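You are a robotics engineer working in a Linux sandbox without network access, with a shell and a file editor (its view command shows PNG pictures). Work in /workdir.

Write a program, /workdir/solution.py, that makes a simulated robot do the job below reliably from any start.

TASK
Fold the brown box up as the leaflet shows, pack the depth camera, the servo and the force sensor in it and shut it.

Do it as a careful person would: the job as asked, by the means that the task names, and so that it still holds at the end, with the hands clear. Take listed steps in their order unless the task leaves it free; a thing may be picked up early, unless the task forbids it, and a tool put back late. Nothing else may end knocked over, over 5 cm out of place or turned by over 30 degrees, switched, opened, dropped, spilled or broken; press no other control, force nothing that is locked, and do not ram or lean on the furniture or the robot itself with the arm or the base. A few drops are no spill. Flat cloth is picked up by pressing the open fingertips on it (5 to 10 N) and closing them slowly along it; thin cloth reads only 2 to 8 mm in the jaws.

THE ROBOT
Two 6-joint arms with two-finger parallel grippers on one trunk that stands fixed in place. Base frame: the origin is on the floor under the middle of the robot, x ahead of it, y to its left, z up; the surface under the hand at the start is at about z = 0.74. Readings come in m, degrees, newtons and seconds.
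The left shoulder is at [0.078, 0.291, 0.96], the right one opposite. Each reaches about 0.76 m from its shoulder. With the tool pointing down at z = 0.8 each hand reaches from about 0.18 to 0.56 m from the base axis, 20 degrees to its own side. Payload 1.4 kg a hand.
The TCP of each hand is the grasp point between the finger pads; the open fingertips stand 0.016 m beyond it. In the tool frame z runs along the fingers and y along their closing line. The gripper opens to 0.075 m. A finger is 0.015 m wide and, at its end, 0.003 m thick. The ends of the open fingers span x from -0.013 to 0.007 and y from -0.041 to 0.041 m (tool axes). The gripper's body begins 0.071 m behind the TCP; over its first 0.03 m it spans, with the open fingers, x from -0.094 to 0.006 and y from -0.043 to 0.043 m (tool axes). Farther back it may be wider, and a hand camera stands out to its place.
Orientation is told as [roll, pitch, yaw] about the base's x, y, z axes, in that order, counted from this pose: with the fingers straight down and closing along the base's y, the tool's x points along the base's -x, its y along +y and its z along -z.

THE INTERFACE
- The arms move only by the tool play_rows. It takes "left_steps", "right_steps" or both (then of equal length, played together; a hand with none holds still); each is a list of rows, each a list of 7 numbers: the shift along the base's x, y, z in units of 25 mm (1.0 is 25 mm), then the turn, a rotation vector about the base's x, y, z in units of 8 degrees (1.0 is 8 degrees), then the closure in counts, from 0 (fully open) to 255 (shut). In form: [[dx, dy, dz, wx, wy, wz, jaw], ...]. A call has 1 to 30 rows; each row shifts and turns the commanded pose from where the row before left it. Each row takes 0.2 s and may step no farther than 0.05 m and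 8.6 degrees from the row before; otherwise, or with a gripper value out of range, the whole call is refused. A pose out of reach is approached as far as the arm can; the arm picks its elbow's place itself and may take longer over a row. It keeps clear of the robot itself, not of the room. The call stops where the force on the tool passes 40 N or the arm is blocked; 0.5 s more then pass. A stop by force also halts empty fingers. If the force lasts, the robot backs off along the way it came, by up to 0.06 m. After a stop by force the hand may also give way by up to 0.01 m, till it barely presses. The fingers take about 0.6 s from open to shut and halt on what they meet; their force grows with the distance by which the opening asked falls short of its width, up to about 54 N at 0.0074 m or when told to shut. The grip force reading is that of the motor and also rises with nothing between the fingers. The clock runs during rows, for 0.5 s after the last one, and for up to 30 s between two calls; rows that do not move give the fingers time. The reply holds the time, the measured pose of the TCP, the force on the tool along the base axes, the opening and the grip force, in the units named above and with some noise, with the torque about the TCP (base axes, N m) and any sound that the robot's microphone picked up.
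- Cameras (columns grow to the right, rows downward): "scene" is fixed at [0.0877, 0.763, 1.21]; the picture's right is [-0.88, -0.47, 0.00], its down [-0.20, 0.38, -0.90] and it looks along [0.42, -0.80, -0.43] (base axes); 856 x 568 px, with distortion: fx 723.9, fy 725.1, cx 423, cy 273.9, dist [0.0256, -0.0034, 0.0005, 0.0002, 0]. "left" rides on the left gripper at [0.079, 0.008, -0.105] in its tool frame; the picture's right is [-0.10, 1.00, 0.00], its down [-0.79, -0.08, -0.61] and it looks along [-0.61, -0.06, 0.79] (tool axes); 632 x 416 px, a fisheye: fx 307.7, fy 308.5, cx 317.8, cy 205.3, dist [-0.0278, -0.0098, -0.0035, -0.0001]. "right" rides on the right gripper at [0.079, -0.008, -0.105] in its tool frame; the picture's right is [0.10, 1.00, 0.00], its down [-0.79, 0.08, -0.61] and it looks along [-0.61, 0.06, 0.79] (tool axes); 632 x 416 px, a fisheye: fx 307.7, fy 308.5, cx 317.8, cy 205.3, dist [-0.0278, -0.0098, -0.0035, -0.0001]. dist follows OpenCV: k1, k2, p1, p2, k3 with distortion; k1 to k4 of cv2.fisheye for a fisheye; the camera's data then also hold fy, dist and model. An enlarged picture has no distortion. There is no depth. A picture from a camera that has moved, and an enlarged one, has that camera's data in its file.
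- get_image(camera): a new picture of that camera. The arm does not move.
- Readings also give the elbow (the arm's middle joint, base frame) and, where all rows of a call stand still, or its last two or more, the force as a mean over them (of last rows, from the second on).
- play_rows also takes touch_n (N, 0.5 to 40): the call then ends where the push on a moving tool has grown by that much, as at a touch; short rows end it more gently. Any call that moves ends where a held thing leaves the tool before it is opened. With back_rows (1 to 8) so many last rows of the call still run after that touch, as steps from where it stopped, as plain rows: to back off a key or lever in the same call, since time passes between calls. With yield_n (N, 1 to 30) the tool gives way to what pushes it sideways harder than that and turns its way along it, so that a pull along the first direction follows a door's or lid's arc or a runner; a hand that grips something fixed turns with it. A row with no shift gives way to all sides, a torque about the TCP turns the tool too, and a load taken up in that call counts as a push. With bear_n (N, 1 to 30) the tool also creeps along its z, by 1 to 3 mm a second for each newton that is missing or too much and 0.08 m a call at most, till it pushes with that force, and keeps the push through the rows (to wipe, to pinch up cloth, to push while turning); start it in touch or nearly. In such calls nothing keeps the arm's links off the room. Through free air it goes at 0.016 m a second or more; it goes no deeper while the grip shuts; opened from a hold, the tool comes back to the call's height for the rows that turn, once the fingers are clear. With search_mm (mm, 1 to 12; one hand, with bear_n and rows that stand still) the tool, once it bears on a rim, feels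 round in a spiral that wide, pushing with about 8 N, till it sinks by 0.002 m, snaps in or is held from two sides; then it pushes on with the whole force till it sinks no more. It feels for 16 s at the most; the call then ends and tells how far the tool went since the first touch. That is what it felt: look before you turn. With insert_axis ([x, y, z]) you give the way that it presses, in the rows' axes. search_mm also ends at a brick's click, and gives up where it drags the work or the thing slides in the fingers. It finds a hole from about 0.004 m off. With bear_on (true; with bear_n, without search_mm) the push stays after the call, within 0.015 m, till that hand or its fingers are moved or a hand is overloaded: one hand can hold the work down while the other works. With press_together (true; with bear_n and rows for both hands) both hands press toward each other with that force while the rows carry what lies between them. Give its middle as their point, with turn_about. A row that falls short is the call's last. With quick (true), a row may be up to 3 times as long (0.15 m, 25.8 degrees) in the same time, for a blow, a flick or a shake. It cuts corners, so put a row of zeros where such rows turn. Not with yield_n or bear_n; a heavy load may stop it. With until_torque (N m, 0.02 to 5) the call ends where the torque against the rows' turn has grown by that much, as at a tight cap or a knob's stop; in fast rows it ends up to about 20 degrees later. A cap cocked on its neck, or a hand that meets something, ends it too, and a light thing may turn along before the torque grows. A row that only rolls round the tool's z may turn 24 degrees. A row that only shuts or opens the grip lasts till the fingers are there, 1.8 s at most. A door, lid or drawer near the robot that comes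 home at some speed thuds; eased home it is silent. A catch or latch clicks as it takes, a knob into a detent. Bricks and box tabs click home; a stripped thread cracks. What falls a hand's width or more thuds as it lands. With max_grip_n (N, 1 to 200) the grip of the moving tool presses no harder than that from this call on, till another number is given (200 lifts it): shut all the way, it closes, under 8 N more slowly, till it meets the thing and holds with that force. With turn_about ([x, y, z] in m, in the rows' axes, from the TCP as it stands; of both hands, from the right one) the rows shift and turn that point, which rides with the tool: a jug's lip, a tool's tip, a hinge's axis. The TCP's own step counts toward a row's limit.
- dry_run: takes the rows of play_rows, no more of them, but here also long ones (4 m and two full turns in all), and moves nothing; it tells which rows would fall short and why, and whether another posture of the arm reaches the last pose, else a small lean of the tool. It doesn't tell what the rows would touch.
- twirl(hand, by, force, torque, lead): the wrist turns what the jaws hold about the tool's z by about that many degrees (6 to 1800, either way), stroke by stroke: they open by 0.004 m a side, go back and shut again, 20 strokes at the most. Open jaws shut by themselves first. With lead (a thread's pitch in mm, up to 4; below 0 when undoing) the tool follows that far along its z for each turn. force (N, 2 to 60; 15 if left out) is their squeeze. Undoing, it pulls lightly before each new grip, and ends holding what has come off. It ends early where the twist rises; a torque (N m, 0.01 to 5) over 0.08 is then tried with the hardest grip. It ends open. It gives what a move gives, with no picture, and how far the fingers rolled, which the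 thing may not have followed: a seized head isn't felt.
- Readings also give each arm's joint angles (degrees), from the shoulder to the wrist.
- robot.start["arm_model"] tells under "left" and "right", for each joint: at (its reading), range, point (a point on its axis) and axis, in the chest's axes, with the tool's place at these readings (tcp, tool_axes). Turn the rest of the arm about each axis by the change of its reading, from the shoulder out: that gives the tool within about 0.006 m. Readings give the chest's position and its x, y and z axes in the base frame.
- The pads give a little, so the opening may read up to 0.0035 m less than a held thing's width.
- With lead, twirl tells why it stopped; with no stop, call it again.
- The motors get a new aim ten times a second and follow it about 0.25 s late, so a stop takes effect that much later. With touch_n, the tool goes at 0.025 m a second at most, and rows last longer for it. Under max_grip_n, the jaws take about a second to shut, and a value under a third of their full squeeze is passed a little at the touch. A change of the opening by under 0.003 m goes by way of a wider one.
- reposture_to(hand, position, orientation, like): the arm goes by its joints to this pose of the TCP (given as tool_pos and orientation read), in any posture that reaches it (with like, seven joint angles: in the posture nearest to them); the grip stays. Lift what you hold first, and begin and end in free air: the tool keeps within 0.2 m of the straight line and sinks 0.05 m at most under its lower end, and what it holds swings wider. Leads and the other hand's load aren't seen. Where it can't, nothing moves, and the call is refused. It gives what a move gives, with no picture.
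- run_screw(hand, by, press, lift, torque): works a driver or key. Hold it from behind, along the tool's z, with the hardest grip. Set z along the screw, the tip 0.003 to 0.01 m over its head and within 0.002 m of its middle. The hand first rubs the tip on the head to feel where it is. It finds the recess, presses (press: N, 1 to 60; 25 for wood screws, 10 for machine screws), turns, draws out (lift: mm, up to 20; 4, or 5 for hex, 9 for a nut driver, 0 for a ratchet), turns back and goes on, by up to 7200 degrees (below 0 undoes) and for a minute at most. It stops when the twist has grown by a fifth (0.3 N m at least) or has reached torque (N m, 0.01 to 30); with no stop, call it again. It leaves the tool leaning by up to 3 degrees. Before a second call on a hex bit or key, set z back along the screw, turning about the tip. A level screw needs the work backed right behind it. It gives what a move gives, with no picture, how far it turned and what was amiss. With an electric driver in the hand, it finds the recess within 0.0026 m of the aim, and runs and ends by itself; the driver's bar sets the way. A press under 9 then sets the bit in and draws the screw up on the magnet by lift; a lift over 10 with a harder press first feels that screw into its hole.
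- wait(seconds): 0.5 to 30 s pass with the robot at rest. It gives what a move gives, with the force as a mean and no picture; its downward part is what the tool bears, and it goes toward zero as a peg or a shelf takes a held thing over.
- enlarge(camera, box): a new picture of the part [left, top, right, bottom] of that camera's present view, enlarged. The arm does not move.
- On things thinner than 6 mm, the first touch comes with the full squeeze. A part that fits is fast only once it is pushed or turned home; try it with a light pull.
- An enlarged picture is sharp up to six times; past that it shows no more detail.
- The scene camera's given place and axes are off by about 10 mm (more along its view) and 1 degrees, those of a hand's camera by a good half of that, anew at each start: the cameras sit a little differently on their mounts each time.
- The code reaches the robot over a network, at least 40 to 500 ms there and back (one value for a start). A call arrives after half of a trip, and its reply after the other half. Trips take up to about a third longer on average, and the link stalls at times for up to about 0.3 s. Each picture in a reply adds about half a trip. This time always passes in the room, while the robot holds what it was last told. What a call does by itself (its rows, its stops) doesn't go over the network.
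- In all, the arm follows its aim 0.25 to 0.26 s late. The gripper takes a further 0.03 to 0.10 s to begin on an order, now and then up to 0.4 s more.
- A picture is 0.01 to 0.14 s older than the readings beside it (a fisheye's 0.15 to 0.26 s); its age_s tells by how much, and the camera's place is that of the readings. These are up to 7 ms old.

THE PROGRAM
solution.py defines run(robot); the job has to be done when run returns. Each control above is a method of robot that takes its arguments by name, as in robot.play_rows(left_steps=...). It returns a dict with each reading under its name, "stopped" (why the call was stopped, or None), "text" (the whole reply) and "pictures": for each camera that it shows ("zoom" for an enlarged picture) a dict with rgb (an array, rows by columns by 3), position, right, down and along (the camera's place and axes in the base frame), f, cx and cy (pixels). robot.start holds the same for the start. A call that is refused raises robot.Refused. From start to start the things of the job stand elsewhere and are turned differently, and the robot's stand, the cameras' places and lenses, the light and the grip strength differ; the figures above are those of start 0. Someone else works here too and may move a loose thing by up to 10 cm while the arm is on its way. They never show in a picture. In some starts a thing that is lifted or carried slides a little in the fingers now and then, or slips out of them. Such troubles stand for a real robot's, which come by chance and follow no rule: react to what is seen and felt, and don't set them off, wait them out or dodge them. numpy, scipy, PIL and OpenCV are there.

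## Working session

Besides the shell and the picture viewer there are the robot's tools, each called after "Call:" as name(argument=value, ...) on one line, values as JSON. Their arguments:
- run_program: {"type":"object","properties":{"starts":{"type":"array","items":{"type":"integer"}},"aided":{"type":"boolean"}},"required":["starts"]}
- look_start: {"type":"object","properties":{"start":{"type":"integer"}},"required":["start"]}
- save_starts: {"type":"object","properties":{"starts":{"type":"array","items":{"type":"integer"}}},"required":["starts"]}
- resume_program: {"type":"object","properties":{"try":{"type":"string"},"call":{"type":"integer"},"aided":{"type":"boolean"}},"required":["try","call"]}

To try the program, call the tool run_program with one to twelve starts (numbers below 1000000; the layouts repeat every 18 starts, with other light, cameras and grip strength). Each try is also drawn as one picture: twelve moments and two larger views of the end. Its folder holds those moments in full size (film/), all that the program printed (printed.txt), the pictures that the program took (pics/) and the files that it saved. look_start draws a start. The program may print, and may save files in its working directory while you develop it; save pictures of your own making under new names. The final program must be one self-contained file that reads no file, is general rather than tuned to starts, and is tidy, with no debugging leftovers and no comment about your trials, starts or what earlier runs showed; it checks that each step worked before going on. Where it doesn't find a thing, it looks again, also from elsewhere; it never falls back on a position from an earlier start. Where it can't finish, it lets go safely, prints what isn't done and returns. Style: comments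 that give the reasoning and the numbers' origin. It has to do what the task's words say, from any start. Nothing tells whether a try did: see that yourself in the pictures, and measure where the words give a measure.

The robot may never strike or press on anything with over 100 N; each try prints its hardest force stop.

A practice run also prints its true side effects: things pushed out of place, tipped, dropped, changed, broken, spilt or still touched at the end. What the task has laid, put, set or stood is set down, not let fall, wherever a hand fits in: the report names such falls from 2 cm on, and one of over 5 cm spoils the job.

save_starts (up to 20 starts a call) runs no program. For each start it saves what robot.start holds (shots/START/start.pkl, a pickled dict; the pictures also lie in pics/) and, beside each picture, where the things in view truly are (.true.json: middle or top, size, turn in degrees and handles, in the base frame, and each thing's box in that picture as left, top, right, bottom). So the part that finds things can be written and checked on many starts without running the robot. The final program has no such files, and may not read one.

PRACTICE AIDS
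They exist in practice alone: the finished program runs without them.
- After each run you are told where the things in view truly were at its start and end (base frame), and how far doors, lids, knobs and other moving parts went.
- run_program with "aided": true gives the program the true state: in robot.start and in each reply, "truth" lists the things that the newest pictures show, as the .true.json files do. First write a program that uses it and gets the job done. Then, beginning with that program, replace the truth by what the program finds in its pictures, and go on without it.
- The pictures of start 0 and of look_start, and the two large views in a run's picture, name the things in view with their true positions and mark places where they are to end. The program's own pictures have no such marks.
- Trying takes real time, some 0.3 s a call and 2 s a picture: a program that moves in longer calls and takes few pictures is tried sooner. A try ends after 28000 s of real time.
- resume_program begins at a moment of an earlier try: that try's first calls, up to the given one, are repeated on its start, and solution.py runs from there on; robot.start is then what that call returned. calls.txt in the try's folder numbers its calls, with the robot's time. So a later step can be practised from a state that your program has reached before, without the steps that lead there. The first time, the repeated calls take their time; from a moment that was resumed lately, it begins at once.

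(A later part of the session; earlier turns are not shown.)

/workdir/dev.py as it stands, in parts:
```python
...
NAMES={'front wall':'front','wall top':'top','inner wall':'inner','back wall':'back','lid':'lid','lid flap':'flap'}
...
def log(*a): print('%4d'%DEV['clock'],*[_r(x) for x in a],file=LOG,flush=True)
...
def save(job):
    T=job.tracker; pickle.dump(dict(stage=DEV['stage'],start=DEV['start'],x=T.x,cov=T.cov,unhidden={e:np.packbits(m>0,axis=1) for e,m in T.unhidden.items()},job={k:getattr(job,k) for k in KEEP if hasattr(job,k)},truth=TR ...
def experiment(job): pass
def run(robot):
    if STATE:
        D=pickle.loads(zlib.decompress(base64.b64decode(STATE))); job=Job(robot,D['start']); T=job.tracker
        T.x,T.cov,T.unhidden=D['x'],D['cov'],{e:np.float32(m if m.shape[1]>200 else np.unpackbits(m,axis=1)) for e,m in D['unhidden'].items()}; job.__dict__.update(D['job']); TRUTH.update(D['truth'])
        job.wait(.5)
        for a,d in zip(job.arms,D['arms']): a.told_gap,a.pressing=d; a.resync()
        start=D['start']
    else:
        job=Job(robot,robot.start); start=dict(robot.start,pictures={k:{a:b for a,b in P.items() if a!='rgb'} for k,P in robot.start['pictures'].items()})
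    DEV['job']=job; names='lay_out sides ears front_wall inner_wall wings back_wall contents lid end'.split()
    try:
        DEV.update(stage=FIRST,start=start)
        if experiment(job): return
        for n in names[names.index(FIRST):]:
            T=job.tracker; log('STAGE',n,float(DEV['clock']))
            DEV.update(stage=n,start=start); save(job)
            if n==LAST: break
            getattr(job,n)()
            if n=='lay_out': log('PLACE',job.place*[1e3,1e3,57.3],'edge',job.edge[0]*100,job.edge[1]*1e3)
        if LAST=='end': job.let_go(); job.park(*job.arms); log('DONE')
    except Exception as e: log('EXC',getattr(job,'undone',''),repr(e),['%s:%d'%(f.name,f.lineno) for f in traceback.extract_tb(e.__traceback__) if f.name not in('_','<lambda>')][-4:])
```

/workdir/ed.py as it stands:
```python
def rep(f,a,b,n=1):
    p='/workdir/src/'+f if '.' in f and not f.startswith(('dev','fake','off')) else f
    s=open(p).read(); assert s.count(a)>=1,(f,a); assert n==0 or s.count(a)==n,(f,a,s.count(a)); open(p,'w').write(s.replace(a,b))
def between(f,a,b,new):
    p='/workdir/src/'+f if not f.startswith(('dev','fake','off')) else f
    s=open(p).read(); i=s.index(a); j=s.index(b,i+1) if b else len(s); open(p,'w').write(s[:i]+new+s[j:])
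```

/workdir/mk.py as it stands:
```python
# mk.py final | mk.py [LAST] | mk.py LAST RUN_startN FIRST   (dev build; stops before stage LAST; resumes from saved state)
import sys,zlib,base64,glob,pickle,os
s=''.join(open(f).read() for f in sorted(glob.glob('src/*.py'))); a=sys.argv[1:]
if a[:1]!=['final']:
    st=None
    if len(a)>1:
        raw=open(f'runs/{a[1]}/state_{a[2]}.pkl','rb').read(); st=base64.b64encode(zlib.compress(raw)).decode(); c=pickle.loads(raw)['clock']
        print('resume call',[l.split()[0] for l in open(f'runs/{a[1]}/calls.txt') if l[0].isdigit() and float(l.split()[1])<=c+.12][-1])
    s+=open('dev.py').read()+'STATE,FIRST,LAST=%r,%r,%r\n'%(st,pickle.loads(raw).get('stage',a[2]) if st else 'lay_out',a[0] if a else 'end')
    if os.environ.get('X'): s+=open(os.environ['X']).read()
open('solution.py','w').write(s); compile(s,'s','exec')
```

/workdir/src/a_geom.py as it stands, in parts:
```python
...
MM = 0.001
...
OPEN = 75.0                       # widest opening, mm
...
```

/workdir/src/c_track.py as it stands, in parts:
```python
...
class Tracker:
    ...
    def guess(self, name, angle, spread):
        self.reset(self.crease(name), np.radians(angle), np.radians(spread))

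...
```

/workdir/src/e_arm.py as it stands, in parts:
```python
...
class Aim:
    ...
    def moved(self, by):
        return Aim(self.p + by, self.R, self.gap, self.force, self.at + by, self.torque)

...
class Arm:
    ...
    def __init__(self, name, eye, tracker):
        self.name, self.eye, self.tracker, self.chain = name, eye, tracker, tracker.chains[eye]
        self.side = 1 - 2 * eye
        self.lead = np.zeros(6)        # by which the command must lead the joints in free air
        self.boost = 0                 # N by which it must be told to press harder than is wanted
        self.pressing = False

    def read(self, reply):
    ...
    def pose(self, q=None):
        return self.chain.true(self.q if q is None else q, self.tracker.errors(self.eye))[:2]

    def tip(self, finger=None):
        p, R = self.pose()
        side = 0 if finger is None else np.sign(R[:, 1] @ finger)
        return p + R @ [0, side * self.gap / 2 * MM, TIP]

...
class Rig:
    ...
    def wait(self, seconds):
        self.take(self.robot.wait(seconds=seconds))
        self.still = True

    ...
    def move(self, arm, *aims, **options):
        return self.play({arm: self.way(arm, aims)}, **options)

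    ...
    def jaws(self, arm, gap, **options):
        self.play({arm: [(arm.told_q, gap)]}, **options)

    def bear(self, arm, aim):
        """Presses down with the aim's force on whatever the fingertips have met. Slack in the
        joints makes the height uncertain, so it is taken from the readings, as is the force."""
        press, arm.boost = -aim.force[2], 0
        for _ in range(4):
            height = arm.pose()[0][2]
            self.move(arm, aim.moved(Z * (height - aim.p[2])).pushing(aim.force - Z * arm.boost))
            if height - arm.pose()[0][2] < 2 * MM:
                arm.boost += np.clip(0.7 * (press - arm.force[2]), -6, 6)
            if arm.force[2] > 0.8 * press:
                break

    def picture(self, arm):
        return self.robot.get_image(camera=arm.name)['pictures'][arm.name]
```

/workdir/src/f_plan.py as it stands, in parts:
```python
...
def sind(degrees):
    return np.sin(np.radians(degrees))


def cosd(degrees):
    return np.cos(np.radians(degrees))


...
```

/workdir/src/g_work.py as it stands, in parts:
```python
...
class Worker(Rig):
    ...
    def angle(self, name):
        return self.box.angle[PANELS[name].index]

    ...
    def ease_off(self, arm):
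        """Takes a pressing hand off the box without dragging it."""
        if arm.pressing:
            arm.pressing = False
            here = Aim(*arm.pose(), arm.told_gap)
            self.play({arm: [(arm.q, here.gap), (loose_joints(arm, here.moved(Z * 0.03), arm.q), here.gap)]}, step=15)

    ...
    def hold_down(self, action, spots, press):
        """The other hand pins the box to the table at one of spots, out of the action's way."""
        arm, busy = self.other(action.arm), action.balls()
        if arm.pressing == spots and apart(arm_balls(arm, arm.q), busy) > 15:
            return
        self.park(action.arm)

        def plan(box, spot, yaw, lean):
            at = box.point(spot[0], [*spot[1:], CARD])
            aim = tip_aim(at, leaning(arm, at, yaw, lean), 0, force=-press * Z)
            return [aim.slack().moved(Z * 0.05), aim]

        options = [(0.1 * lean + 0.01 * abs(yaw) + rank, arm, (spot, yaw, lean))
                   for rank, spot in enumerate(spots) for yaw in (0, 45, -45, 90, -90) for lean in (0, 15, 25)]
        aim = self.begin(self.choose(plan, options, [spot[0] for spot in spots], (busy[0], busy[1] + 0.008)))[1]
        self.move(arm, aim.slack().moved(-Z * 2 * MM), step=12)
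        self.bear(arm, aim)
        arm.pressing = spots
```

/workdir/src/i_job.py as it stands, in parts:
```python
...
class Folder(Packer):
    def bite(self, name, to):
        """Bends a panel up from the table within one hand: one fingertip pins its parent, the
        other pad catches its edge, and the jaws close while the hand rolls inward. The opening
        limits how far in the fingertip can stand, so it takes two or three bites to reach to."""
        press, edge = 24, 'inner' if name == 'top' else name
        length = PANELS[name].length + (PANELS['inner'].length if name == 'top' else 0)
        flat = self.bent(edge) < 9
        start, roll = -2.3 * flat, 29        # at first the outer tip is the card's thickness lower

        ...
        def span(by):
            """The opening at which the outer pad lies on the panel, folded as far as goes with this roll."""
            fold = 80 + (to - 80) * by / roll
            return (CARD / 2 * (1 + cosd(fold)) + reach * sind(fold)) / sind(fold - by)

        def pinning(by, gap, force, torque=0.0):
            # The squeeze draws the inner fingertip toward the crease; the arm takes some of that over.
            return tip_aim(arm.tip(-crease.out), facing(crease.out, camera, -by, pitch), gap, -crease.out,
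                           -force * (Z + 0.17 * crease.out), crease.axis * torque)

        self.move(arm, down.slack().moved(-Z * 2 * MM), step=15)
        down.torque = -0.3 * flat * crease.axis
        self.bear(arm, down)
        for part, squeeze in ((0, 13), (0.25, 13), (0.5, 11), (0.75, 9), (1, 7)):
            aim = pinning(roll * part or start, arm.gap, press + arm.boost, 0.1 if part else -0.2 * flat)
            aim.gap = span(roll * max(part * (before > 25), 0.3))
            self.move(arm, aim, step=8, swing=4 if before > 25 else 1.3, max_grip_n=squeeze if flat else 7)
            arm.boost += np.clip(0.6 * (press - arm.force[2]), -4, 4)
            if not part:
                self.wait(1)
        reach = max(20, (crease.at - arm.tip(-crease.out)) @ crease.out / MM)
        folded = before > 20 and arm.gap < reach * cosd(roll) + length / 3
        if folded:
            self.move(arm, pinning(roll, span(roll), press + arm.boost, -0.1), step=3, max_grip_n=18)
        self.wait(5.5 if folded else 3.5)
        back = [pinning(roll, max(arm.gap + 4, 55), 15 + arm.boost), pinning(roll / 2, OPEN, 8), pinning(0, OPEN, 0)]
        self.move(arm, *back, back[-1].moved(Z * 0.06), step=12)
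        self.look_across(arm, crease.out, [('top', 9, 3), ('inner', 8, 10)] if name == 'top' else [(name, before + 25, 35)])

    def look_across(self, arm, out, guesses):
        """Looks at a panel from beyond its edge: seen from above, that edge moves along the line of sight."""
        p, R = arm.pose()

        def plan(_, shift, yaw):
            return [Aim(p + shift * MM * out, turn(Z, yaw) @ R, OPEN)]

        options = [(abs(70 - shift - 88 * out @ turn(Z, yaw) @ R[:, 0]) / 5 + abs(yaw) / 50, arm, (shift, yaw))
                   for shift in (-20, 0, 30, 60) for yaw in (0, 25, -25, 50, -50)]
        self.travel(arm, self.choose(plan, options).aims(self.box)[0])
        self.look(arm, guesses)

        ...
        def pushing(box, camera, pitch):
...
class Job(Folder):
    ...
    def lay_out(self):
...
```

```bash
cd /workdir && V=1 FROM=192 TO=390 ./lg 054_start12 200 110 | grep -v 'settle\|travel\|use look' | sed 's/the force on the tool passed its limit//;s/   \. //'
```

```text
054_start12/log.txt
 192   look 27 L 252/253 [414 65 181] [-5 0 0] 
 192   look 28 R 244/248 [414 67 181] [-5 2 1] 
 192 PLACE [410 70 180] edge [100 1.7] 231.7
 192 STAGE sides 192.3
 192 BITE [side 1] 156
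 192   use bite left [-1 0 0] [0 20.9 32.1] 0s
 203   look 29 L 165/166 [414 66 180] [-5 1 0] 
 209 bite l [107 -3 2] [0 1 2] g 74.9 0 
 211 bear l [109 1 -2] [-0 3 16] g 75 1 
 212 bear l [109 1 -2] [0 1 22] g 75 1 
 213 bite l [107 2 -3] [0 3 24] g 64.3 10 
 217 bite l [104 -0 2] [-4 1 21] g 64 14 s+=13
 219 bite l [102 -0 6] [-5 1 23] g 62.5 9 s+=24
 221 bite l [94 -0 6] [-4 3 21] g 43.4 0 s+=10
 223 bite l [83 -0 3] [-6 2 23] g 24.4 0 
 231 bite l [109 2 55] [-0 -0 -2] g 74.8 0 
 234   look 30 L 175/178 [412 65 181] [-5 1 1]  s+=11/10
 234 BITE [side 1] 156
 234   use bite left [-1 0 0] [0 20.8 32.1] 0s
 238   look 31 L 161/163 [413 66 181] [-4 2 1] 
 243 bite l [104 -0 2] [-0 -0 2] g 74.8 0 
 244 bear l [106 2 -1] [2 -2 20] g 74.8 0 
 246 bite l [104 3 -2] [-3 2 28] g 71 9 
 249 bite l [101 1 2] [-3 -1 28] g 69.8 18 s+=20
 251 bite l [100 1 7] [-4 0 23] g 66.5 4 s+=32
 253 bite l [98 1 10] [-4 2 21] g 62.7 7 s+=42
 255 bite l [95 1 12] [-6 1 20] g 53.5 5 s+=45
 263 bite l [107 3 53] [0 1 -2] g 74.8 0 s+=22
 266   look 32 L 171/174 [416 63 180] [-5 0 0]  s+=22/22
 266 BITE [side 1] 156
 266   use bite left [-1 0 0] [0 19.6 32.1] 0s
 270   look 33 L 156/159 [417 65 180] [-4 2 0] 
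 278 bite l [103 -2 3] [0 1 1] g 74.8 0 
 280 bear l [106 2 -0] [1 2 16] g 74.8 0 
 281 bear l [106 2 -1] [2 1 20] g 74.8 0 
 283 bite l [103 2 -2] [-0 2 26] g 67.6 5 
 287 bite l [101 0 2] [-3 3 24] g 63.1 9 s+=33
 289 bite l [100 0 6] [-1 -2 22] g 57.1 5 s+=40
 291 TEXT stopped in row 3 (left hand):  at 40 N (the readings are from 
 291 bite l [101 1 11] [3 -3 6] g 50.9 2 
 294 bite l [90 1 4] [0 -1 23] g 26.1 0 s+=22
 298 bite l [82 -1 -1] [-5 -4 32] g 12 0 
 308 bite l [114 1 50] [-0 -1 -3] g 74.9 0 
 312   look 34 L 177/179 [424 62 180] [-6 1 -0]  s+=22/22
 312 BITE [side 1] 156
 312   use bite left [-1 0 0] [0 17.9 32.1] 0s
 316   look 35 L 159/160 [425 63 180] [-5 2 -0] 
 324 bite l [103 -2 5] [-0 0 2] g 74.9 0 
 326 bear l [109 3 1] [3 -3 14] g 74.9 0 
 327 bear l [109 4 -0] [2 -2 20] g 74.9 0 
 328 bite l [106 5 -2] [1 5 21] g 65.5 11 
 332 bite l [102 3 2] [-3 3 21] g 64.5 4 s+=31
 334 bite l [102 3 6] [-5 2 23] g 54 9 s+=40
 336 bite l [99 3 8] [-4 1 26] g 52.4 4 s+=48
 338 bite l [96 2 9] [-7 3 22] g 47.9 4 s+=55
 346 bite l [116 4 57] [0 0 -3] g 75 0 s+=26
 349   look 36 L 175/180 [428 60 179] [-6 0 0]  s+=26/26
 349 BITE [side 1] 156
 349   use bite left [-1 0 0] [0 16.6 32.1] 0s
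 353   look 37 L 156/158 [430 62 180] [-4 2 1] 
 361 bite l [100 -2 5] [-1 0 2] g 75 0 
 363 bear l [108 4 1] [3 -1 14] g 75 0 
 364 bear l [108 4 -1] [1 1 22] g 75 0 
 365 bite l [104 5 -2] [2 2 23] g 65.4 10 
 369 bite l [101 4 2] [-3 2 22] g 58.9 6 s+=38
 371 bite l [100 4 5] [-5 3 21] g 52.9 4 s+=48
 373 bite l [98 4 6] [-6 2 20] g 39.3 5 s+=49
 375 bite l [95 4 7] [-10 3 21] g 38.4 4 s+=57
 384 bite l [114 7 57] [1 -1 -3] g 75 0 s+=29
 387   look 38 L 170/177 [437 58 179] [-7 1 0]  s+=28/29
 387 BITE [side 1] 156
 387   use bite left [-1 0 0] [0 14.1 32.1] 0s
```

```bash
cd /workdir && python3 - <<'E'
from ed import *
between('e_arm.py','    def bear(','    def picture','''    def bear(self, arm, aim):
        """Presses down with the aim's force on whatever the fingertips meet there. Slack in the
        joints makes the height uncertain, so it is taken from the readings, as is the force.
        The fingertips must have met it before the force is put on, or they would slide off their place."""
        press, arm.boost = -aim.force[2], 0
        for _ in range(3):
            height = arm.pose()[0][2]
            if arm.force[2] > 5:
                break
            self.move(arm, aim.moved(Z * (height - aim.p[2] - 4 * MM)).pushing(aim.force / 10))
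            if height - arm.pose()[0][2] < 1.5 * MM:
                break
        for _ in range(3):
            height = arm.pose()[0][2]
            self.move(arm, aim.moved(Z * (height - aim.p[2])).pushing(aim.force - Z * arm.boost), step=8)
            if height - arm.pose()[0][2] < 2 * MM:
                arm.boost += np.clip(0.7 * (press - arm.force[2]), -6, 6)
            if arm.force[2] > 0.8 * press:
                break

''')
rep('g_work.py','if arm.pressing == spots and','if arm.pressing and arm.spots == spots and')
rep('g_work.py','arm.pressing = spots','arm.pressing, arm.spots = True, spots')
rep('g_work.py','            arm.pressing = False\n','            arm.pressing, arm.spots = False, None\n')
rep('e_arm.py','        self.pressing = False\n','        self.pressing, self.spots = False, None     # whether it bears on the box, and where it pins it\n')
rep('dev.py','[(a.told_gap,a.pressing) for','[(a.told_gap,a.pressing,a.spots) for')
rep('dev.py','a.told_gap,a.pressing=d;','a.told_gap,a.pressing,a.spots=(*d,None)[:3];')
s=open('src/i_job.py').read(); a=s.index('    def bite(self'); b=s.index('    def look_across'); t=s[a:b]
a=t.index('        for part, squeeze in'); b=t.index('        back = [')
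t=t[:a]+'''        b0=np.array(TRUTH['brown box']['centre']); C=crease; a=arm; key=[k for k,n in NAMES.items() if n==name][0]
        def show(t):
            sh=(np.array(TRUTH['brown box']['centre'])-b0)@C.out/MM; p=(a.tip(-C.out)-C.at)/MM
            S.append('%s d%.0f f%.0f g%.0f/%.0f A%.0f'%(t,-(p@C.out-sh),a.force[2],a.gap,a.grip,TRUTH[key]['now']))
        S=[]; show('%s %.0f'%(MODE,reach))
        self.move(arm,pinning(start,OPEN,press+arm.boost,-.2*flat),step=8)
        self.jaws(arm,0,max_grip_n=11 if flat else 7); self.wait(.5); show('shut')
        g0=arm.gap; reach=g0+1.5-length*cosd(before); h0=length*sind(before)
        def chord(by):
            s=(h0+reach*sind(by))/length
            return max(span(by),reach*cosd(by)+length*np.sqrt(max(0,1-s*s))-1.5-1.6-2.5*by/roll)
        for k in range(4):
            if MODE=='A':
                aim=pinning(roll*(k+1)/4,arm.gap,press+arm.boost,.1); aim.gap=0
                if before>45 or arm.gap<45: aim.gap=arm.told_gap=span(roll*(k+1)/4)
                self.move(arm,aim,step=8,swing=1.3,max_grip_n=(12,11,10,7)[k] if flat else 7)
            else:
                arm.told_gap=chord(roll*k/4)
                self.move(arm,*[pinning(by,chord(by),press+arm.boost,.1) for by in roll*(k+np.arange(1,7)/6)/4],max_grip_n=200)
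            arm.boost += np.clip(0.6 * (press - arm.force[2]), -4, 4); show(k)
        folded = before > 20 and arm.gap < reach * cosd(roll) + length / 3
        if folded:
            self.move(arm, pinning(roll, span(roll), press + arm.boost, -0.1), step=3, max_grip_n=18); show('over')
        self.wait(5.5 if folded else 3.5); show('held'); log('>',name,'; '.join(S))
'''+t[b:]
open('x/3.py','w').write('class X3:\n'+t+'''Job.bite=X3.bite
def experiment(job):
    global MODE
    job.lay_out(); k=int(job.things['servo'][1]*1e4)
    for name in (('side',1),('side',-1),('wing',1),('wing',-1)):
        k+=1; MODE='AB'[k%2]
        for i in range(4):
            key=[k for k,n in NAMES.items() if n==name][0]
            if i: job.tracker.guess(name,TRUTH[key]['now'],1)
            if job.angle(name)>76: break
            try: job.bite(name,156)
            except Trouble as e: log('>',e)
    return 1
''')
E
X=x/3.py python3 mk.py
```

```text
(no output)
```

Call:
run_program(starts=[6,3,12], aided=true)

```text
start 6: the program ran to its end; ended at 661 s after 348 calls; force stops 3, the hardest at 40 N; side effects: none; picture: runs/055_start6/film.png
truly, at the start (base frame, m): brown box middle [0.382, -0.057, 0.741], turned -156.0 degrees; depth camera middle [0.273, -0.378, 0.75], turned -25.0 degrees; brown box inside top [0.382, -0.059, 0.743], turned -156.0 degrees; servo middle [0.338, 0.31, 0.75], turned -15.0 degrees; force sensor middle [0.208, 0.145, 0.749], turned -21.0 degrees; brown box right back ear middle [0.316, -0.188, 0.741], turned to 0.0 degrees (shut 90.0, open 0.0); brown box right lid wing middle [0.362, -0.265, 0.741], turned to 0.0 degrees (shut 90.0, open 0.0); brown box back wall middle [0.42, -0.141, 0.741], turned to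 -0.0 degrees (shut 90.0, open 0.0); brown box right side middle [0.278, -0.105, 0.741], turned to 0.0 degrees (shut 90.0, open 0.0); brown box lid middle [0.455, -0.22, 0.741], turned to -0.0 degrees (shut 90.0, open 0.0); brown box inner wall middle [0.323, 0.073, 0.741], turned to 0.0 degrees (shut 90.0, open 0.0); brown box lid flap middle [0.489, -0.295, 0.741], turned to 0.0 degrees (shut 90.0, open 0.0); brown box wall top middle [0.333, 0.05, 0.741], turned to -0.0 degrees (shut 90.0, open 0.0); brown box front wall middle [0.344, 0.026, 0.741], turned to -0.0 degrees (shut 90.0, open 0.0); brown box right front ear middle [0.239, -0.019, 0.741], turned to -0.0 degrees (shut 90.0, open 0.0); brown box left back ear middle [0.523, -0.094, 0.741], turned to 0.0 degrees (shut 90.0, open 0.0)
truly, at the end (base frame, m): brown box middle [0.381, 0.047, 0.742], turned -179.0 degrees; depth camera middle [0.273, -0.378, 0.75], turned -25.0 degrees; brown box inside top [0.381, 0.046, 0.743], turned -179.0 degrees; servo middle [0.338, 0.31, 0.75], turned -15.0 degrees; force sensor middle [0.208, 0.145, 0.749], turned -21.0 degrees; brown box left lid wing middle [0.468, -0.133, 0.758], turned to 98.0 degrees (shut 90.0, open 0.0); brown box left back ear middle [0.477, -0.043, 0.764], turned to -0.0 degrees (shut 90.0, open 0.0); brown box lid middle [0.383, -0.131, 0.742], turned to 0.1 degrees (shut 90.0, open 0.0); brown box lid flap middle [0.384, -0.213, 0.742], turned to 0.5 degrees (shut 90.0, open 0.0); brown box back wall middle [0.382, -0.044, 0.742], turned to -0.1 degrees (shut 90.0, open 0.0); brown box left side middle [0.476, 0.049, 0.764], turned to 81.1 degrees (shut 90.0, open 0.0); leaflet middle [0.688, 0.014, 0.873], turned -88.0 degrees; brown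 box right lid wing middle [0.298, -0.135, 0.758], turned to 95.8 degrees (shut 90.0, open 0.0); brown box right back ear middle [0.269, -0.045, 0.748], turned to 0.1 degrees (shut 90.0, open 0.0); brown box left front ear middle [0.475, 0.143, 0.764], turned to -0.0 degrees (shut 90.0, open 0.0); brown box right side middle [0.268, 0.046, 0.748], turned to 16.2 degrees (shut 90.0, open 0.0)
truly, parts that move: brown box right back ear turns from 90 (shut) to 0 (open) degrees: 0 at the start, 0 to 0.4 on the way, 0.1 at the end; brown box right lid wing turns from 90 (shut) to 0 (open) degrees: 0 at the start, 0 to 164.4 on the way, 95.8 at the end; brown box back wall turns from 90 (shut) to 0 (open) degrees: -0 at the start, -0.2 to 0.1 on the way, -0.1 at the end; brown box right side turns from 90 (shut) to 0 (open) degrees: 0 at the start, 0 to 36.9 on the way, 16.2 at the end; brown box lid turns from 90 (shut) to 0 (open) degrees: -0 at the start, -0.1 to 0.1 on the way, 0.1 at the end; brown box inner wall turns from 90 (shut) to 0 (open) degrees: 0 at the start, 0 to 0 on the way, -0 at the end; brown box lid flap turns from 90 (shut) to 0 (open) degrees: 0 at the start, 0 to 0.5 on the way, 0.5 at the end; brown box wall top turns from 90 (shut) to 0 (open) degrees: -0 at the start, -0 to 1.4 on the way, 0.9 at the end

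start 3: the program ran to its end; ended at 530 s after 316 calls; force stops 3, the hardest at 40 N; side effects: none; picture: runs/055_start3/film.png
truly, at the start (base frame, m): brown box middle [0.336, 0.061, 0.741], turned -155.0 degrees; depth camera middle [0.436, -0.336, 0.75], turned 10.0 degrees; brown box inside top [0.337, 0.059, 0.743], turned -155.0 degrees; servo middle [0.368, 0.387, 0.75], turned -136.0 degrees; force sensor middle [0.251, 0.277, 0.749], turned -132.0 degrees; brown box left front ear middle [0.4, 0.194, 0.741], turned to -0.0 degrees (shut 90.0, open 0.0); brown box inner wall middle [0.276, 0.191, 0.741], turned to 0.0 degrees (shut 90.0, open 0.0); brown box right back ear middle [0.27, -0.07, 0.741], turned to 0.0 degrees (shut 90.0, open 0.0); brown box wall top middle [0.287, 0.168, 0.741], turned to -0.0 degrees (shut 90.0, open 0.0); brown box right lid wing middle [0.317, -0.147, 0.741], turned to 0.0 degrees (shut 90.0, open 0.0); brown box front wall middle [0.297, 0.144, 0.741], turned to -0.0 degrees (shut 90.0, open 0.0); brown box right side middle [0.232, 0.013, 0.741], turned to 0.0 degrees (shut 90.0, open 0.0); brown box back wall middle [0.374, -0.023, 0.741], turned to -0.0 degrees (shut 90.0, open 0.0); brown box lid middle [0.41, -0.101, 0.741], turned to -0.0 degrees (shut 90.0, open 0.0); brown box left side middle [0.44, 0.109, 0.741], turned to 0.0 degrees (shut 90.0, open 0.0); brown box right front ear middle [0.193, 0.099, 0.741], turned to -0.0 degrees (shut 90.0, open 0.0)
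truly, at the end (base frame, m): brown box middle [0.41, 0.076, 0.742], turned -167.0 degrees; depth camera middle [0.436, -0.336, 0.75], turned 10.0 degrees; brown box inside top [0.411, 0.074, 0.743], turned -167.0 degrees; servo middle [0.368, 0.387, 0.75], turned -136.0 degrees; force sensor middle [0.251, 0.277, 0.749], turned -132.0 degrees; brown box left lid wing middle [0.533, -0.082, 0.758], turned to 98.0 degrees (shut 90.0, open 0.0); brown box lid middle [0.45, -0.098, 0.741], turned to 0.1 degrees (shut 90.0, open 0.0); brown box lid flap middle [0.468, -0.178, 0.742], turned to 0.4 degrees (shut 90.0, open 0.0); brown box left back ear middle [0.542, 0.013, 0.742], turned to 0.2 degrees (shut 90.0, open 0.0); brown box back wall middle [0.431, -0.013, 0.742], turned to -0.1 degrees (shut 90.0, open 0.0); brown box right lid wing middle [0.35, -0.124, 0.742], turned to 1.9 degrees (shut 90.0, open 0.0); leaflet middle [0.703, 0.018, 0.873], turned -77.0 degrees; brown box right back ear middle [0.338, -0.034, 0.764], turned to -3.4 degrees (shut 90.0, open 0.0); brown box left side middle [0.522, 0.102, 0.742], turned to 0.5 degrees (shut 90.0, open 0.0); brown box right side middle [0.319, 0.055, 0.764], turned to 84.5 degrees (shut 90.0, open 0.0); brown box left front ear middle [0.501, 0.193, 0.742], turned to 0.0 degrees (shut 90.0, open 0.0)
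truly, parts that move: brown box left front ear turns from 90 (shut) to 0 (open) degrees: -0 at the start, -0 to 0.1 on the way, 0 at the end; brown box inner wall turns from 90 (shut) to 0 (open) degrees: 0 at the start, 0 to 0 on the way, -0 at the end; brown box right back ear turns from 90 (shut) to 0 (open) degrees: 0 at the start, -17.1 to 0.1 on the way, -3.4 at the end; brown box wall top turns from 90 (shut) to 0 (open) degrees: -0 at the start, -0 to 0.9 on the way, 0.7 at the end; brown box right lid wing turns from 90 (shut) to 0 (open) degrees: 0 at the start, 0 to 1.9 on the way, 1.9 at the end; brown box front wall turns from 90 (shut) to 0 (open) degrees: -0 at the start, -0.1 to 0.1 on the way, -0 at the end; brown box right side turns from 90 (shut) to 0 (open) degrees: 0 at the start, 0 to 143.8 on the way, 84.5 at the end; brown box back wall turns from 90 (shut) to 0 (open) degrees: -0 at the start, -0.1 to 0.2 on the way, -0.1 at the end

start 12: the program ran to its end; ended at 854 s after 419 calls; force stops 1, the hardest at 40 N; side effects: none; picture: runs/055_start12/film.png
truly, at the start (base frame, m): brown box middle [0.445, -0.088, 0.741], turned 174.0 degrees; depth camera middle [0.4, -0.495, 0.75], turned -95.0 degrees; brown box inside top [0.445, -0.09, 0.743], turned 174.0 degrees; servo middle [0.335, 0.106, 0.75], turned 89.0 degrees; force sensor middle [0.442, 0.105, 0.749], turned -168.0 degrees; brown box right front ear middle [0.341, 0.017, 0.741], turned to -0.0 degrees (shut 90.0, open 0.0); brown box inner wall middle [0.46, 0.054, 0.741], turned to 0.0 degrees (shut 90.0, open 0.0); brown box wall top middle [0.457, 0.029, 0.741], turned to -0.0 degrees (shut 90.0, open 0.0); brown box front wall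 middle [0.455, 0.003, 0.741], turned to -0.0 degrees (shut 90.0, open 0.0); brown box right side middle [0.331, -0.076, 0.741], turned to 0.0 degrees (shut 90.0, open 0.0); brown box right back ear middle [0.322, -0.167, 0.741], turned to 0.0 degrees (shut 90.0, open 0.0); brown box right lid wing middle [0.323, -0.257, 0.741], turned to 0.0 degrees (shut 90.0, open 0.0); brown box back wall middle [0.436, -0.179, 0.741], turned to -0.0 degrees (shut 90.0, open 0.0); brown box left front ear middle [0.568, -0.006, 0.741], turned to -0.0 degrees (shut 90.0, open 0.0); brown box lid middle [0.427, -0.265, 0.741], turned to -0.0 degrees (shut 90.0, open 0.0); brown box left side middle [0.559, -0.1, 0.741], turned to 0.0 degrees (shut 90.0, open 0.0)
truly, at the end (base frame, m): brown box middle [0.389, 0.071, 0.742], turned 178.0 degrees; depth camera middle [0.4, -0.495, 0.75], turned -95.0 degrees; servo middle [0.348, 0.315, 0.75], turned 89.0 degrees; force sensor middle [0.451, 0.315, 0.749], turned -168.0 degrees; brown box left lid wing middle [0.465, -0.113, 0.758], turned to 102.8 degrees (shut 90.0, open 0.0); brown box left back ear middle [0.48, -0.024, 0.764], turned to 0.3 degrees (shut 90.0, open 0.0); brown box lid middle [0.382, -0.107, 0.741], turned to 0.1 degrees (shut 90.0, open 0.0); brown box lid flap middle [0.379, -0.189, 0.742], turned to 0.5 degrees (shut 90.0, open 0.0); brown box back wall middle [0.386, -0.02, 0.742], turned to -0.1 degrees (shut 90.0, open 0.0); brown box left side middle [0.484, 0.068, 0.764], turned to 83.1 degrees (shut 90.0, open 0.0); brown box right lid wing middle [0.278, -0.105, 0.743], turned to 4.5 degrees (shut 90.0, open 0.0); brown box right back ear middle [0.276, -0.015, 0.754], turned to 0.0 degrees (shut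 90.0, open 0.0); brown box left front ear middle [0.487, 0.162, 0.764], turned to 0.3 degrees (shut 90.0, open 0.0); brown box right side middle [0.279, 0.076, 0.754], turned to 33.2 degrees (shut 90.0, open 0.0); brown box front wall middle [0.393, 0.163, 0.742], turned to 0.1 degrees (shut 90.0, open 0.0); leaflet middle [0.807, -0.199, 0.873], turned -86.0 degrees
truly, parts that move: brown box right front ear turns from 90 (shut) to 0 (open) degrees: -0 at the start, -0 to 0.2 on the way, 0.1 at the end; brown box inner wall turns from 90 (shut) to 0 (open) degrees: 0 at the start, 0 to 0 on the way, -0 at the end; brown box wall top turns from 90 (shut) to 0 (open) degrees: -0 at the start, -0 to 1.3 on the way, 0.8 at the end; brown box front wall turns from 90 (shut) to 0 (open) degrees: -0 at the start, -0.1 to 0.6 on the way, 0.1 at the end; brown box right side turns from 90 (shut) to 0 (open) degrees: 0 at the start, 0 to 63 on the way, 33.2 at the end; brown box right back ear turns from 90 (shut) to 0 (open) degrees: 0 at the start, 0 to 0.2 on the way, 0 at the end; brown box right lid wing turns from 90 (shut) to 0 (open) degrees: 0 at the start, 0 to 17.3 on the way, 4.5 at the end; brown box back wall turns from 90 (shut) to 0 (open) degrees: -0 at the start, -0.3 to 0.2 on the way, -0.1 at the end
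```

```bash
cd /workdir; for f in runs/055*/log.txt; do echo $f; grep '^ *[0-9]* >\|EXC\|TEXT' $f | sed 's/stopped in.*limit at//;s/(the read.*//' | cut -c1-260; done
```

```text
runs/055_start12/log.txt
  89 TEXT stopped in row 2 (left hand): the force on the tool changed by as much as was asked; the commanded pose now lies on the row's line, as far along as the tool got []
 233 > [side 1] B 24 d20 f21 g75/0 A0; shut d20 f26 g67/7 A0; 0 d22 f24 g64/0 A0; 1 d24 f23 g63/0 A0; 2 d25 f22 g61/0 A0; 3 d26 f22 g57/0 A0; held d27 f23 g57/0 A0
 271 > [side 1] B 24 d23 f20 g74/0 A0; shut d23 f26 g70/7 A1; 0 d25 f26 g69/3 A15; 1 d26 f26 g67/4 A26; 2 d27 f22 g64/6 A38; 3 d27 f25 g61/6 A49; held d27 f25 g61/6 A49
 309 > [side 1] B 28 d25 f20 g75/0 A24; shut d25 f27 g69/5 A24; 0 d28 f29 g67/10 A37; 1 d28 f25 g62/2 A51; 2 d20 f24 g57/1 A44; 3 d21 f23 g50/0 A25; held d21 f22 g50/0 A25
 347 > [side 1] B 28 d25 f21 g75/0 A25; shut d24 f26 g67/7 A25; 0 d26 f29 g64/10 A36; 1 d26 f26 g61/7 A49; 2 d26 f22 g56/2 A61; 3 d20 f22 g51/4 A63; held d20 f22 g51/4 A63
 395 > [side -1] A 24 d26 f22 g74/0 A0; shut d32 f22 g70/7 A0; 0 d35 f23 g68/9 A16; 1 d36 f24 g67/10 A29; 2 d35 f20 g47/0 A12; 3 d37 f18 g0/41 A12; held d38 f19 g0/41 A12
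 444 > [side -1] A 25 d26 f24 g75/0 A12; shut d30 f22 g66/6 A13; 0 d34 f25 g64/5 A26; 1 d35 f24 g63/4 A38; 2 d36 f24 g58/8 A49; 3 d36 f23 g55/7 A58; held d36 f23 g55/6 A58
 495 > [side -1] A 31 d31 f23 g75/0 A31; shut d33 f24 g46/5 A64; 0 d38 f24 g32/0 A91; 1 d41 f26 g27/7 A119; 2 d39 f24 g18/7 A137; 3 d37 f24 g14/8 A141; over d37 f26 g12/15 A142; held d37 f26 g12/15 A142
 548 > [wing 1] B 32 d30 f21 g75/0 A0; shut d29 f26 g66/10 A0; 0 d31 f25 g66/4 A17; 1 d31 f25 g61/0 A4; 2 d32 f25 g58/0 A4; 3 d32 f22 g54/0 A4; held d33 f22 g54/0 A4
 571 TEXT  40 N 
 587 > [wing 1] B 32 d26 f25 g74/0 A4; shut d27 f10 g69/0 A4; 0 d29 f27 g66/0 A5; 1 d29 f28 g62/0 A5; 2 d30 f28 g58/0 A5; 3 d32 f22 g54/0 A5; held d32 f22 g54/0 A5
 631 > [wing 1] B 32 d28 f22 g75/0 A5; shut d27 f28 g66/7 A5; 0 d28 f28 g62/0 A5; 1 d30 f29 g59/0 A5; 2 d30 f23 g57/0 A5; 3 d31 f23 g51/0 A5; held d31 f23 g51/0 A5
 675 > [wing 1] B 32 d26 f25 g75/0 A5; shut d25 f28 g63/9 A5; 0 d26 f27 g59/0 A4; 1 d27 f28 g57/0 A4; 2 d28 f22 g54/0 A4; 3 d28 f21 g51/0 A4; held d28 f21 g51/0 A4
 716 > [wing -1] A 32 d34 f27 g74/0 A0; shut d36 f26 g70/12 A0; 0 d39 f26 g68/14 A18; 1 d40 f25 g51/0 A10; 2 d39 f27 g16/0 A10; 3 d42 f23 g17/0 A10; held d42 f23 g17/0 A10
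 759 > [wing -1] A 33 d38 f25 g75/0 A10; shut d41 f27 g73/9 A10; 0 d43 f28 g72/4 A25; 1 d43 f28 g69/2 A39; 2 d41 f27 g64/6 A53; 3 d36 f26 g56/3 A65; held d16 f20 g39/2 A42
 799 > [wing -1] A 36 d37 f26 g74/0 A25; shut d24 f24 g51/5 A30; 0 d26 f28 g50/3 A40; 1 d26 f26 g47/4 A53; 2 d24 f26 g43/6 A63; 3 d11 f22 g32/5 A60; held d11 f21 g32/5 A60
 846 > [wing -1] A 39 d41 f24 g75/0 A34; shut d41 f26 g42/6 A83; 0 d45 f26 g40/3 A97; 1 d46 f28 g39/3 A106; 2 d45 f27 g22/0 A157; 3 d41 f27 g6/0 A172; over d42 f28 g6/0 A172; held d42 f27 g6/0 A172
runs/055_start3/log.txt
 107 > [side 1] B 24 d20 f22 g75/0 A0; shut d20 f29 g64/10 A0; 0 d22 f28 g64/7 A13; 1 d23 f29 g63/11 A25; 2 d23 f25 g60/6 A36; 3 d22 f22 g56/0 A17; held d21 f22 g56/0 A17
 143 > [side 1] B 26 d23 f25 g74/0 A17; shut d23 f24 g66/6 A17; 0 d24 f26 g64/4 A30; 1 d25 f25 g62/10 A43; 2 d25 f27 g59/2 A54; 3 d21 f23 g54/7 A58; held d21 f23 g54/7 A58
 180 > [side 1] B 30 d30 f24 g74/0 A30; shut d30 f26 g60/5 A46; 0 d32 f27 g56/0 A62; 1 d32 f25 g52/0 A74; 2 d33 f24 g49/0 A84; 3 d33 f25 g43/0 A96; held d33 f25 g43/0 A96
 218 > [side 1] B 43 d39 f22 g75/0 A54; shut d38 f23 g47/5 A77; 0 d42 f25 g41/3 A95; 1 d43 f27 g33/2 A133; 2 d35 f22 g22/9 A139; 3 d30 f23 g16/8 A141; over d27 f24 g13/9 A144; held d27 f24 g13/10 A144
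 230 > the box is not as it was expected
 233 > the box is not as it was expected
 236 > the box is not as it was expected
 238 > the box is not as it was expected
 259 TEXT  40 N 
 273 > [wing 1] B 32 d26 f24 g75/0 A0; shut d26 f9 g70/1 A0; 0 d28 f28 g67/0 A0; 1 d29 f29 g64/0 A0; 2 d29 f28 g61/0 A0; 3 d31 f24 g57/0 A0; held d31 f24 g57/0 A0
 311 > [wing 1] B 32 d29 f22 g75/0 A0; shut d28 f27 g67/10 A0; 0 d31 f26 g65/0 A1; 1 d31 f24 g62/0 A1; 2 d32 f22 g58/0 A1; 3 d33 f22 g59/0 A1; held d33 f21 g54/0 A2
 332 TEXT  40 N 
 345 > [wing 1] B 32 d27 f23 g75/0 A2; shut d26 f9 g64/1 A2; 0 d28 f17 g61/0 A2; 1 d29 f26 g59/0 A2; 2 d30 f25 g56/0 A2; 3 d30 f24 g52/0 A2; held d30 f24 g52/0 A2
 364 TEXT  40 N 
 377 > [wing 1] B 32 d24 f27 g75/0 A2; shut d22 f12 g65/2 A2; 0 d25 f29 g63/0 A2; 1 d24 f30 g59/0 A2; 2 d26 f26 g58/0 A2; 3 d27 f23 g54/0 A2; held d27 f23 g54/0 A2
 418 > [wing -1] A 32 d34 f22 g74/0 A0; shut d35 f24 g69/10 A0; 0 d39 f25 g68/14 A17; 1 d40 f27 g51/0 A9; 2 d40 f27 g23/0 A9; 3 d43 f27 g16/0 A9; held d43 f26 g16/0 A9
 451 > [wing -1] A 33 d39 f21 g74/0 A0; shut d26 f22 g52/6 A-0; 0 d27 f26 g29/0 A6; 1 d29 f25 g16/0 A6; 2 d31 f25 g14/0 A6; 3 d31 f24 g9/0 A6; held d31 f24 g9/0 A6
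 485 > [wing -1] A 32 d35 f23 g75/0 A6; shut d37 f23 g71/8 A6; 0 d41 f26 g69/8 A24; 1 d43 f25 g66/10 A40; 2 d45 f25 g62/8 A56; 3 d41 f19 g55/5 A68; held d40 f21 g54/6 A68
 523 > [wing -1] A 39 d39 f21 g75/0 A36; shut d39 f24 g49/7 A67; 0 d45 f25 g38/10 A97; 1 d47 f24 g34/5 A119; 2 d47 f24 g17/0 A161; 3 d49 f23 g11/0 A167; over d51 f27 g11/0 A166; held d50 f28 g11/0 A166
runs/055_start6/log.txt
 104 TEXT  40 N 
 118 > [side 1] B 24 d20 f22 g75/0 A0; shut d21 f6 g72/2 A0; 0 d22 f27 g69/0 A0; 1 d23 f30 g67/0 A0; 2 d23 f27 g64/0 A0; 3 d23 f24 g61/0 A0; held d23 f24 g61/0 A0
 137 TEXT  40 N 
 152 > [side 1] B 24 d21 f22 g75/0 A0; shut d24 f5 g74/0 A0; 0 d26 f22 g74/0 A0; 1 d26 f26 g69/0 A0; 2 d27 f27 g66/0 A0; 3 d28 f26 g67/0 A0; held d28 f25 g62/0 A0
 172 TEXT  40 N 
 186 > [side 1] B 24 d20 f24 g75/0 A0; shut d20 f6 g71/1 A0; 0 d23 f24 g69/0 A0; 1 d24 f27 g67/0 A0; 2 d25 f26 g63/0 A0; 3 d26 f25 g61/0 A0; held d25 f25 g61/0 A0
 226 > [side 1] B 24 d21 f21 g74/0 A0; shut d22 f23 g68/9 A0; 0 d25 f23 g68/6 A13; 1 d26 f25 g66/10 A25; 2 d27 f25 g64/8 A37; 3 d26 f21 g57/0 A16; held d25 f22 g57/0 A16
 265 > [side -1] A 24 d24 f22 g74/0 A0; shut d26 f24 g68/8 A0; 0 d29 f27 g68/12 A14; 1 d30 f24 g67/14 A27; 2 d26 f25 g52/0 A13; 3 d26 f24 g16/0 A13; held d24 f23 g0/0 A13
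 308 > [side -1] A 25 d24 f20 g75/0 A13; shut d24 f23 g65/5 A13; 0 d27 f24 g63/3 A25; 1 d29 f24 g61/3 A37; 2 d30 f25 g59/4 A48; 3 d30 f25 g57/4 A59; held d30 f25 g56/5 A59
 352 > [side -1] A 31 d33 f23 g75/0 A31; shut d36 f24 g70/7 A31; 0 d35 f25 g38/1 A85; 1 d39 f28 g31/1 A104; 2 d39 f27 g26/1 A125; 3 d35 f24 g18/6 A138; over d35 f25 g18/5 A138; held d35 f26 g18/5 A138
 400 > [wing 1] B 32 d27 f24 g74/0 A0; shut d24 f28 g68/7 A0; 0 d24 f28 g64/0 A0; 1 d25 f30 g62/0 A0; 2 d27 f25 g59/0 A0; 3 d27 f21 g55/0 A0; held d27 f21 g55/0 A0
 441 > [wing 1] B 32 d28 f22 g75/0 A0; shut d26 f28 g65/7 A0; 0 d26 f27 g61/0 A1; 1 d27 f25 g59/0 A1; 2 d28 f24 g56/0 A1; 3 d29 f23 g56/0 A1; held d28 f22 g52/0 A1
 478 > [wing 1] B 32 d28 f26 g75/0 A1; shut d27 f28 g67/9 A1; 0 d29 f28 g66/4 A18; 1 d30 f29 g64/5 A33; 2 d30 f23 g61/7 A46; 3 d29 f21 g56/5 A59; held d30 f21 g56/4 A60
 522 > [wing 1] B 38 d35 f21 g75/0 A31; shut d36 f20 g57/6 A56; 0 d39 f26 g51/0 A74; 1 d40 f26 g47/0 A87; 2 d41 f26 g41/0 A102; 3 d41 f24 g35/0 A117; over d41 f24 g16/0 A159; held d41 f22 g12/0 A164
 561 > [wing -1] A 32 d33 f26 g74/0 A0; shut d33 f27 g67/7 A1; 0 d37 f26 g66/9 A19; 1 d38 f25 g63/7 A34; 2 d33 f17 g56/7 A47; 3 d30 f18 g50/7 A54; held d30 f20 g50/7 A54
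 567 > the box is not as it was expected
 604 > [wing -1] A 37 d34 f25 g75/0 A28; shut d27 f23 g56/10 A30; 0 d29 f22 g51/9 A43; 1 d27 f22 g45/6 A53; 2 d25 f17 g40/5 A60; 3 d27 f18 g36/5 A67; held d28 f20 g37/6 A67
 611 > the box is not as it was expected
 652 > [wing -1] A 39 d38 f26 g75/0 A37; shut d40 f25 g51/4 A66; 0 d44 f25 g37/11 A98; 1 d46 f23 g33/5 A121; 2 d45 f20 g18/0 A158; 3 d47 f18 g11/0 A166; over d50 f19 g11/0 A166; held d50 f21 g11/0 A166
```

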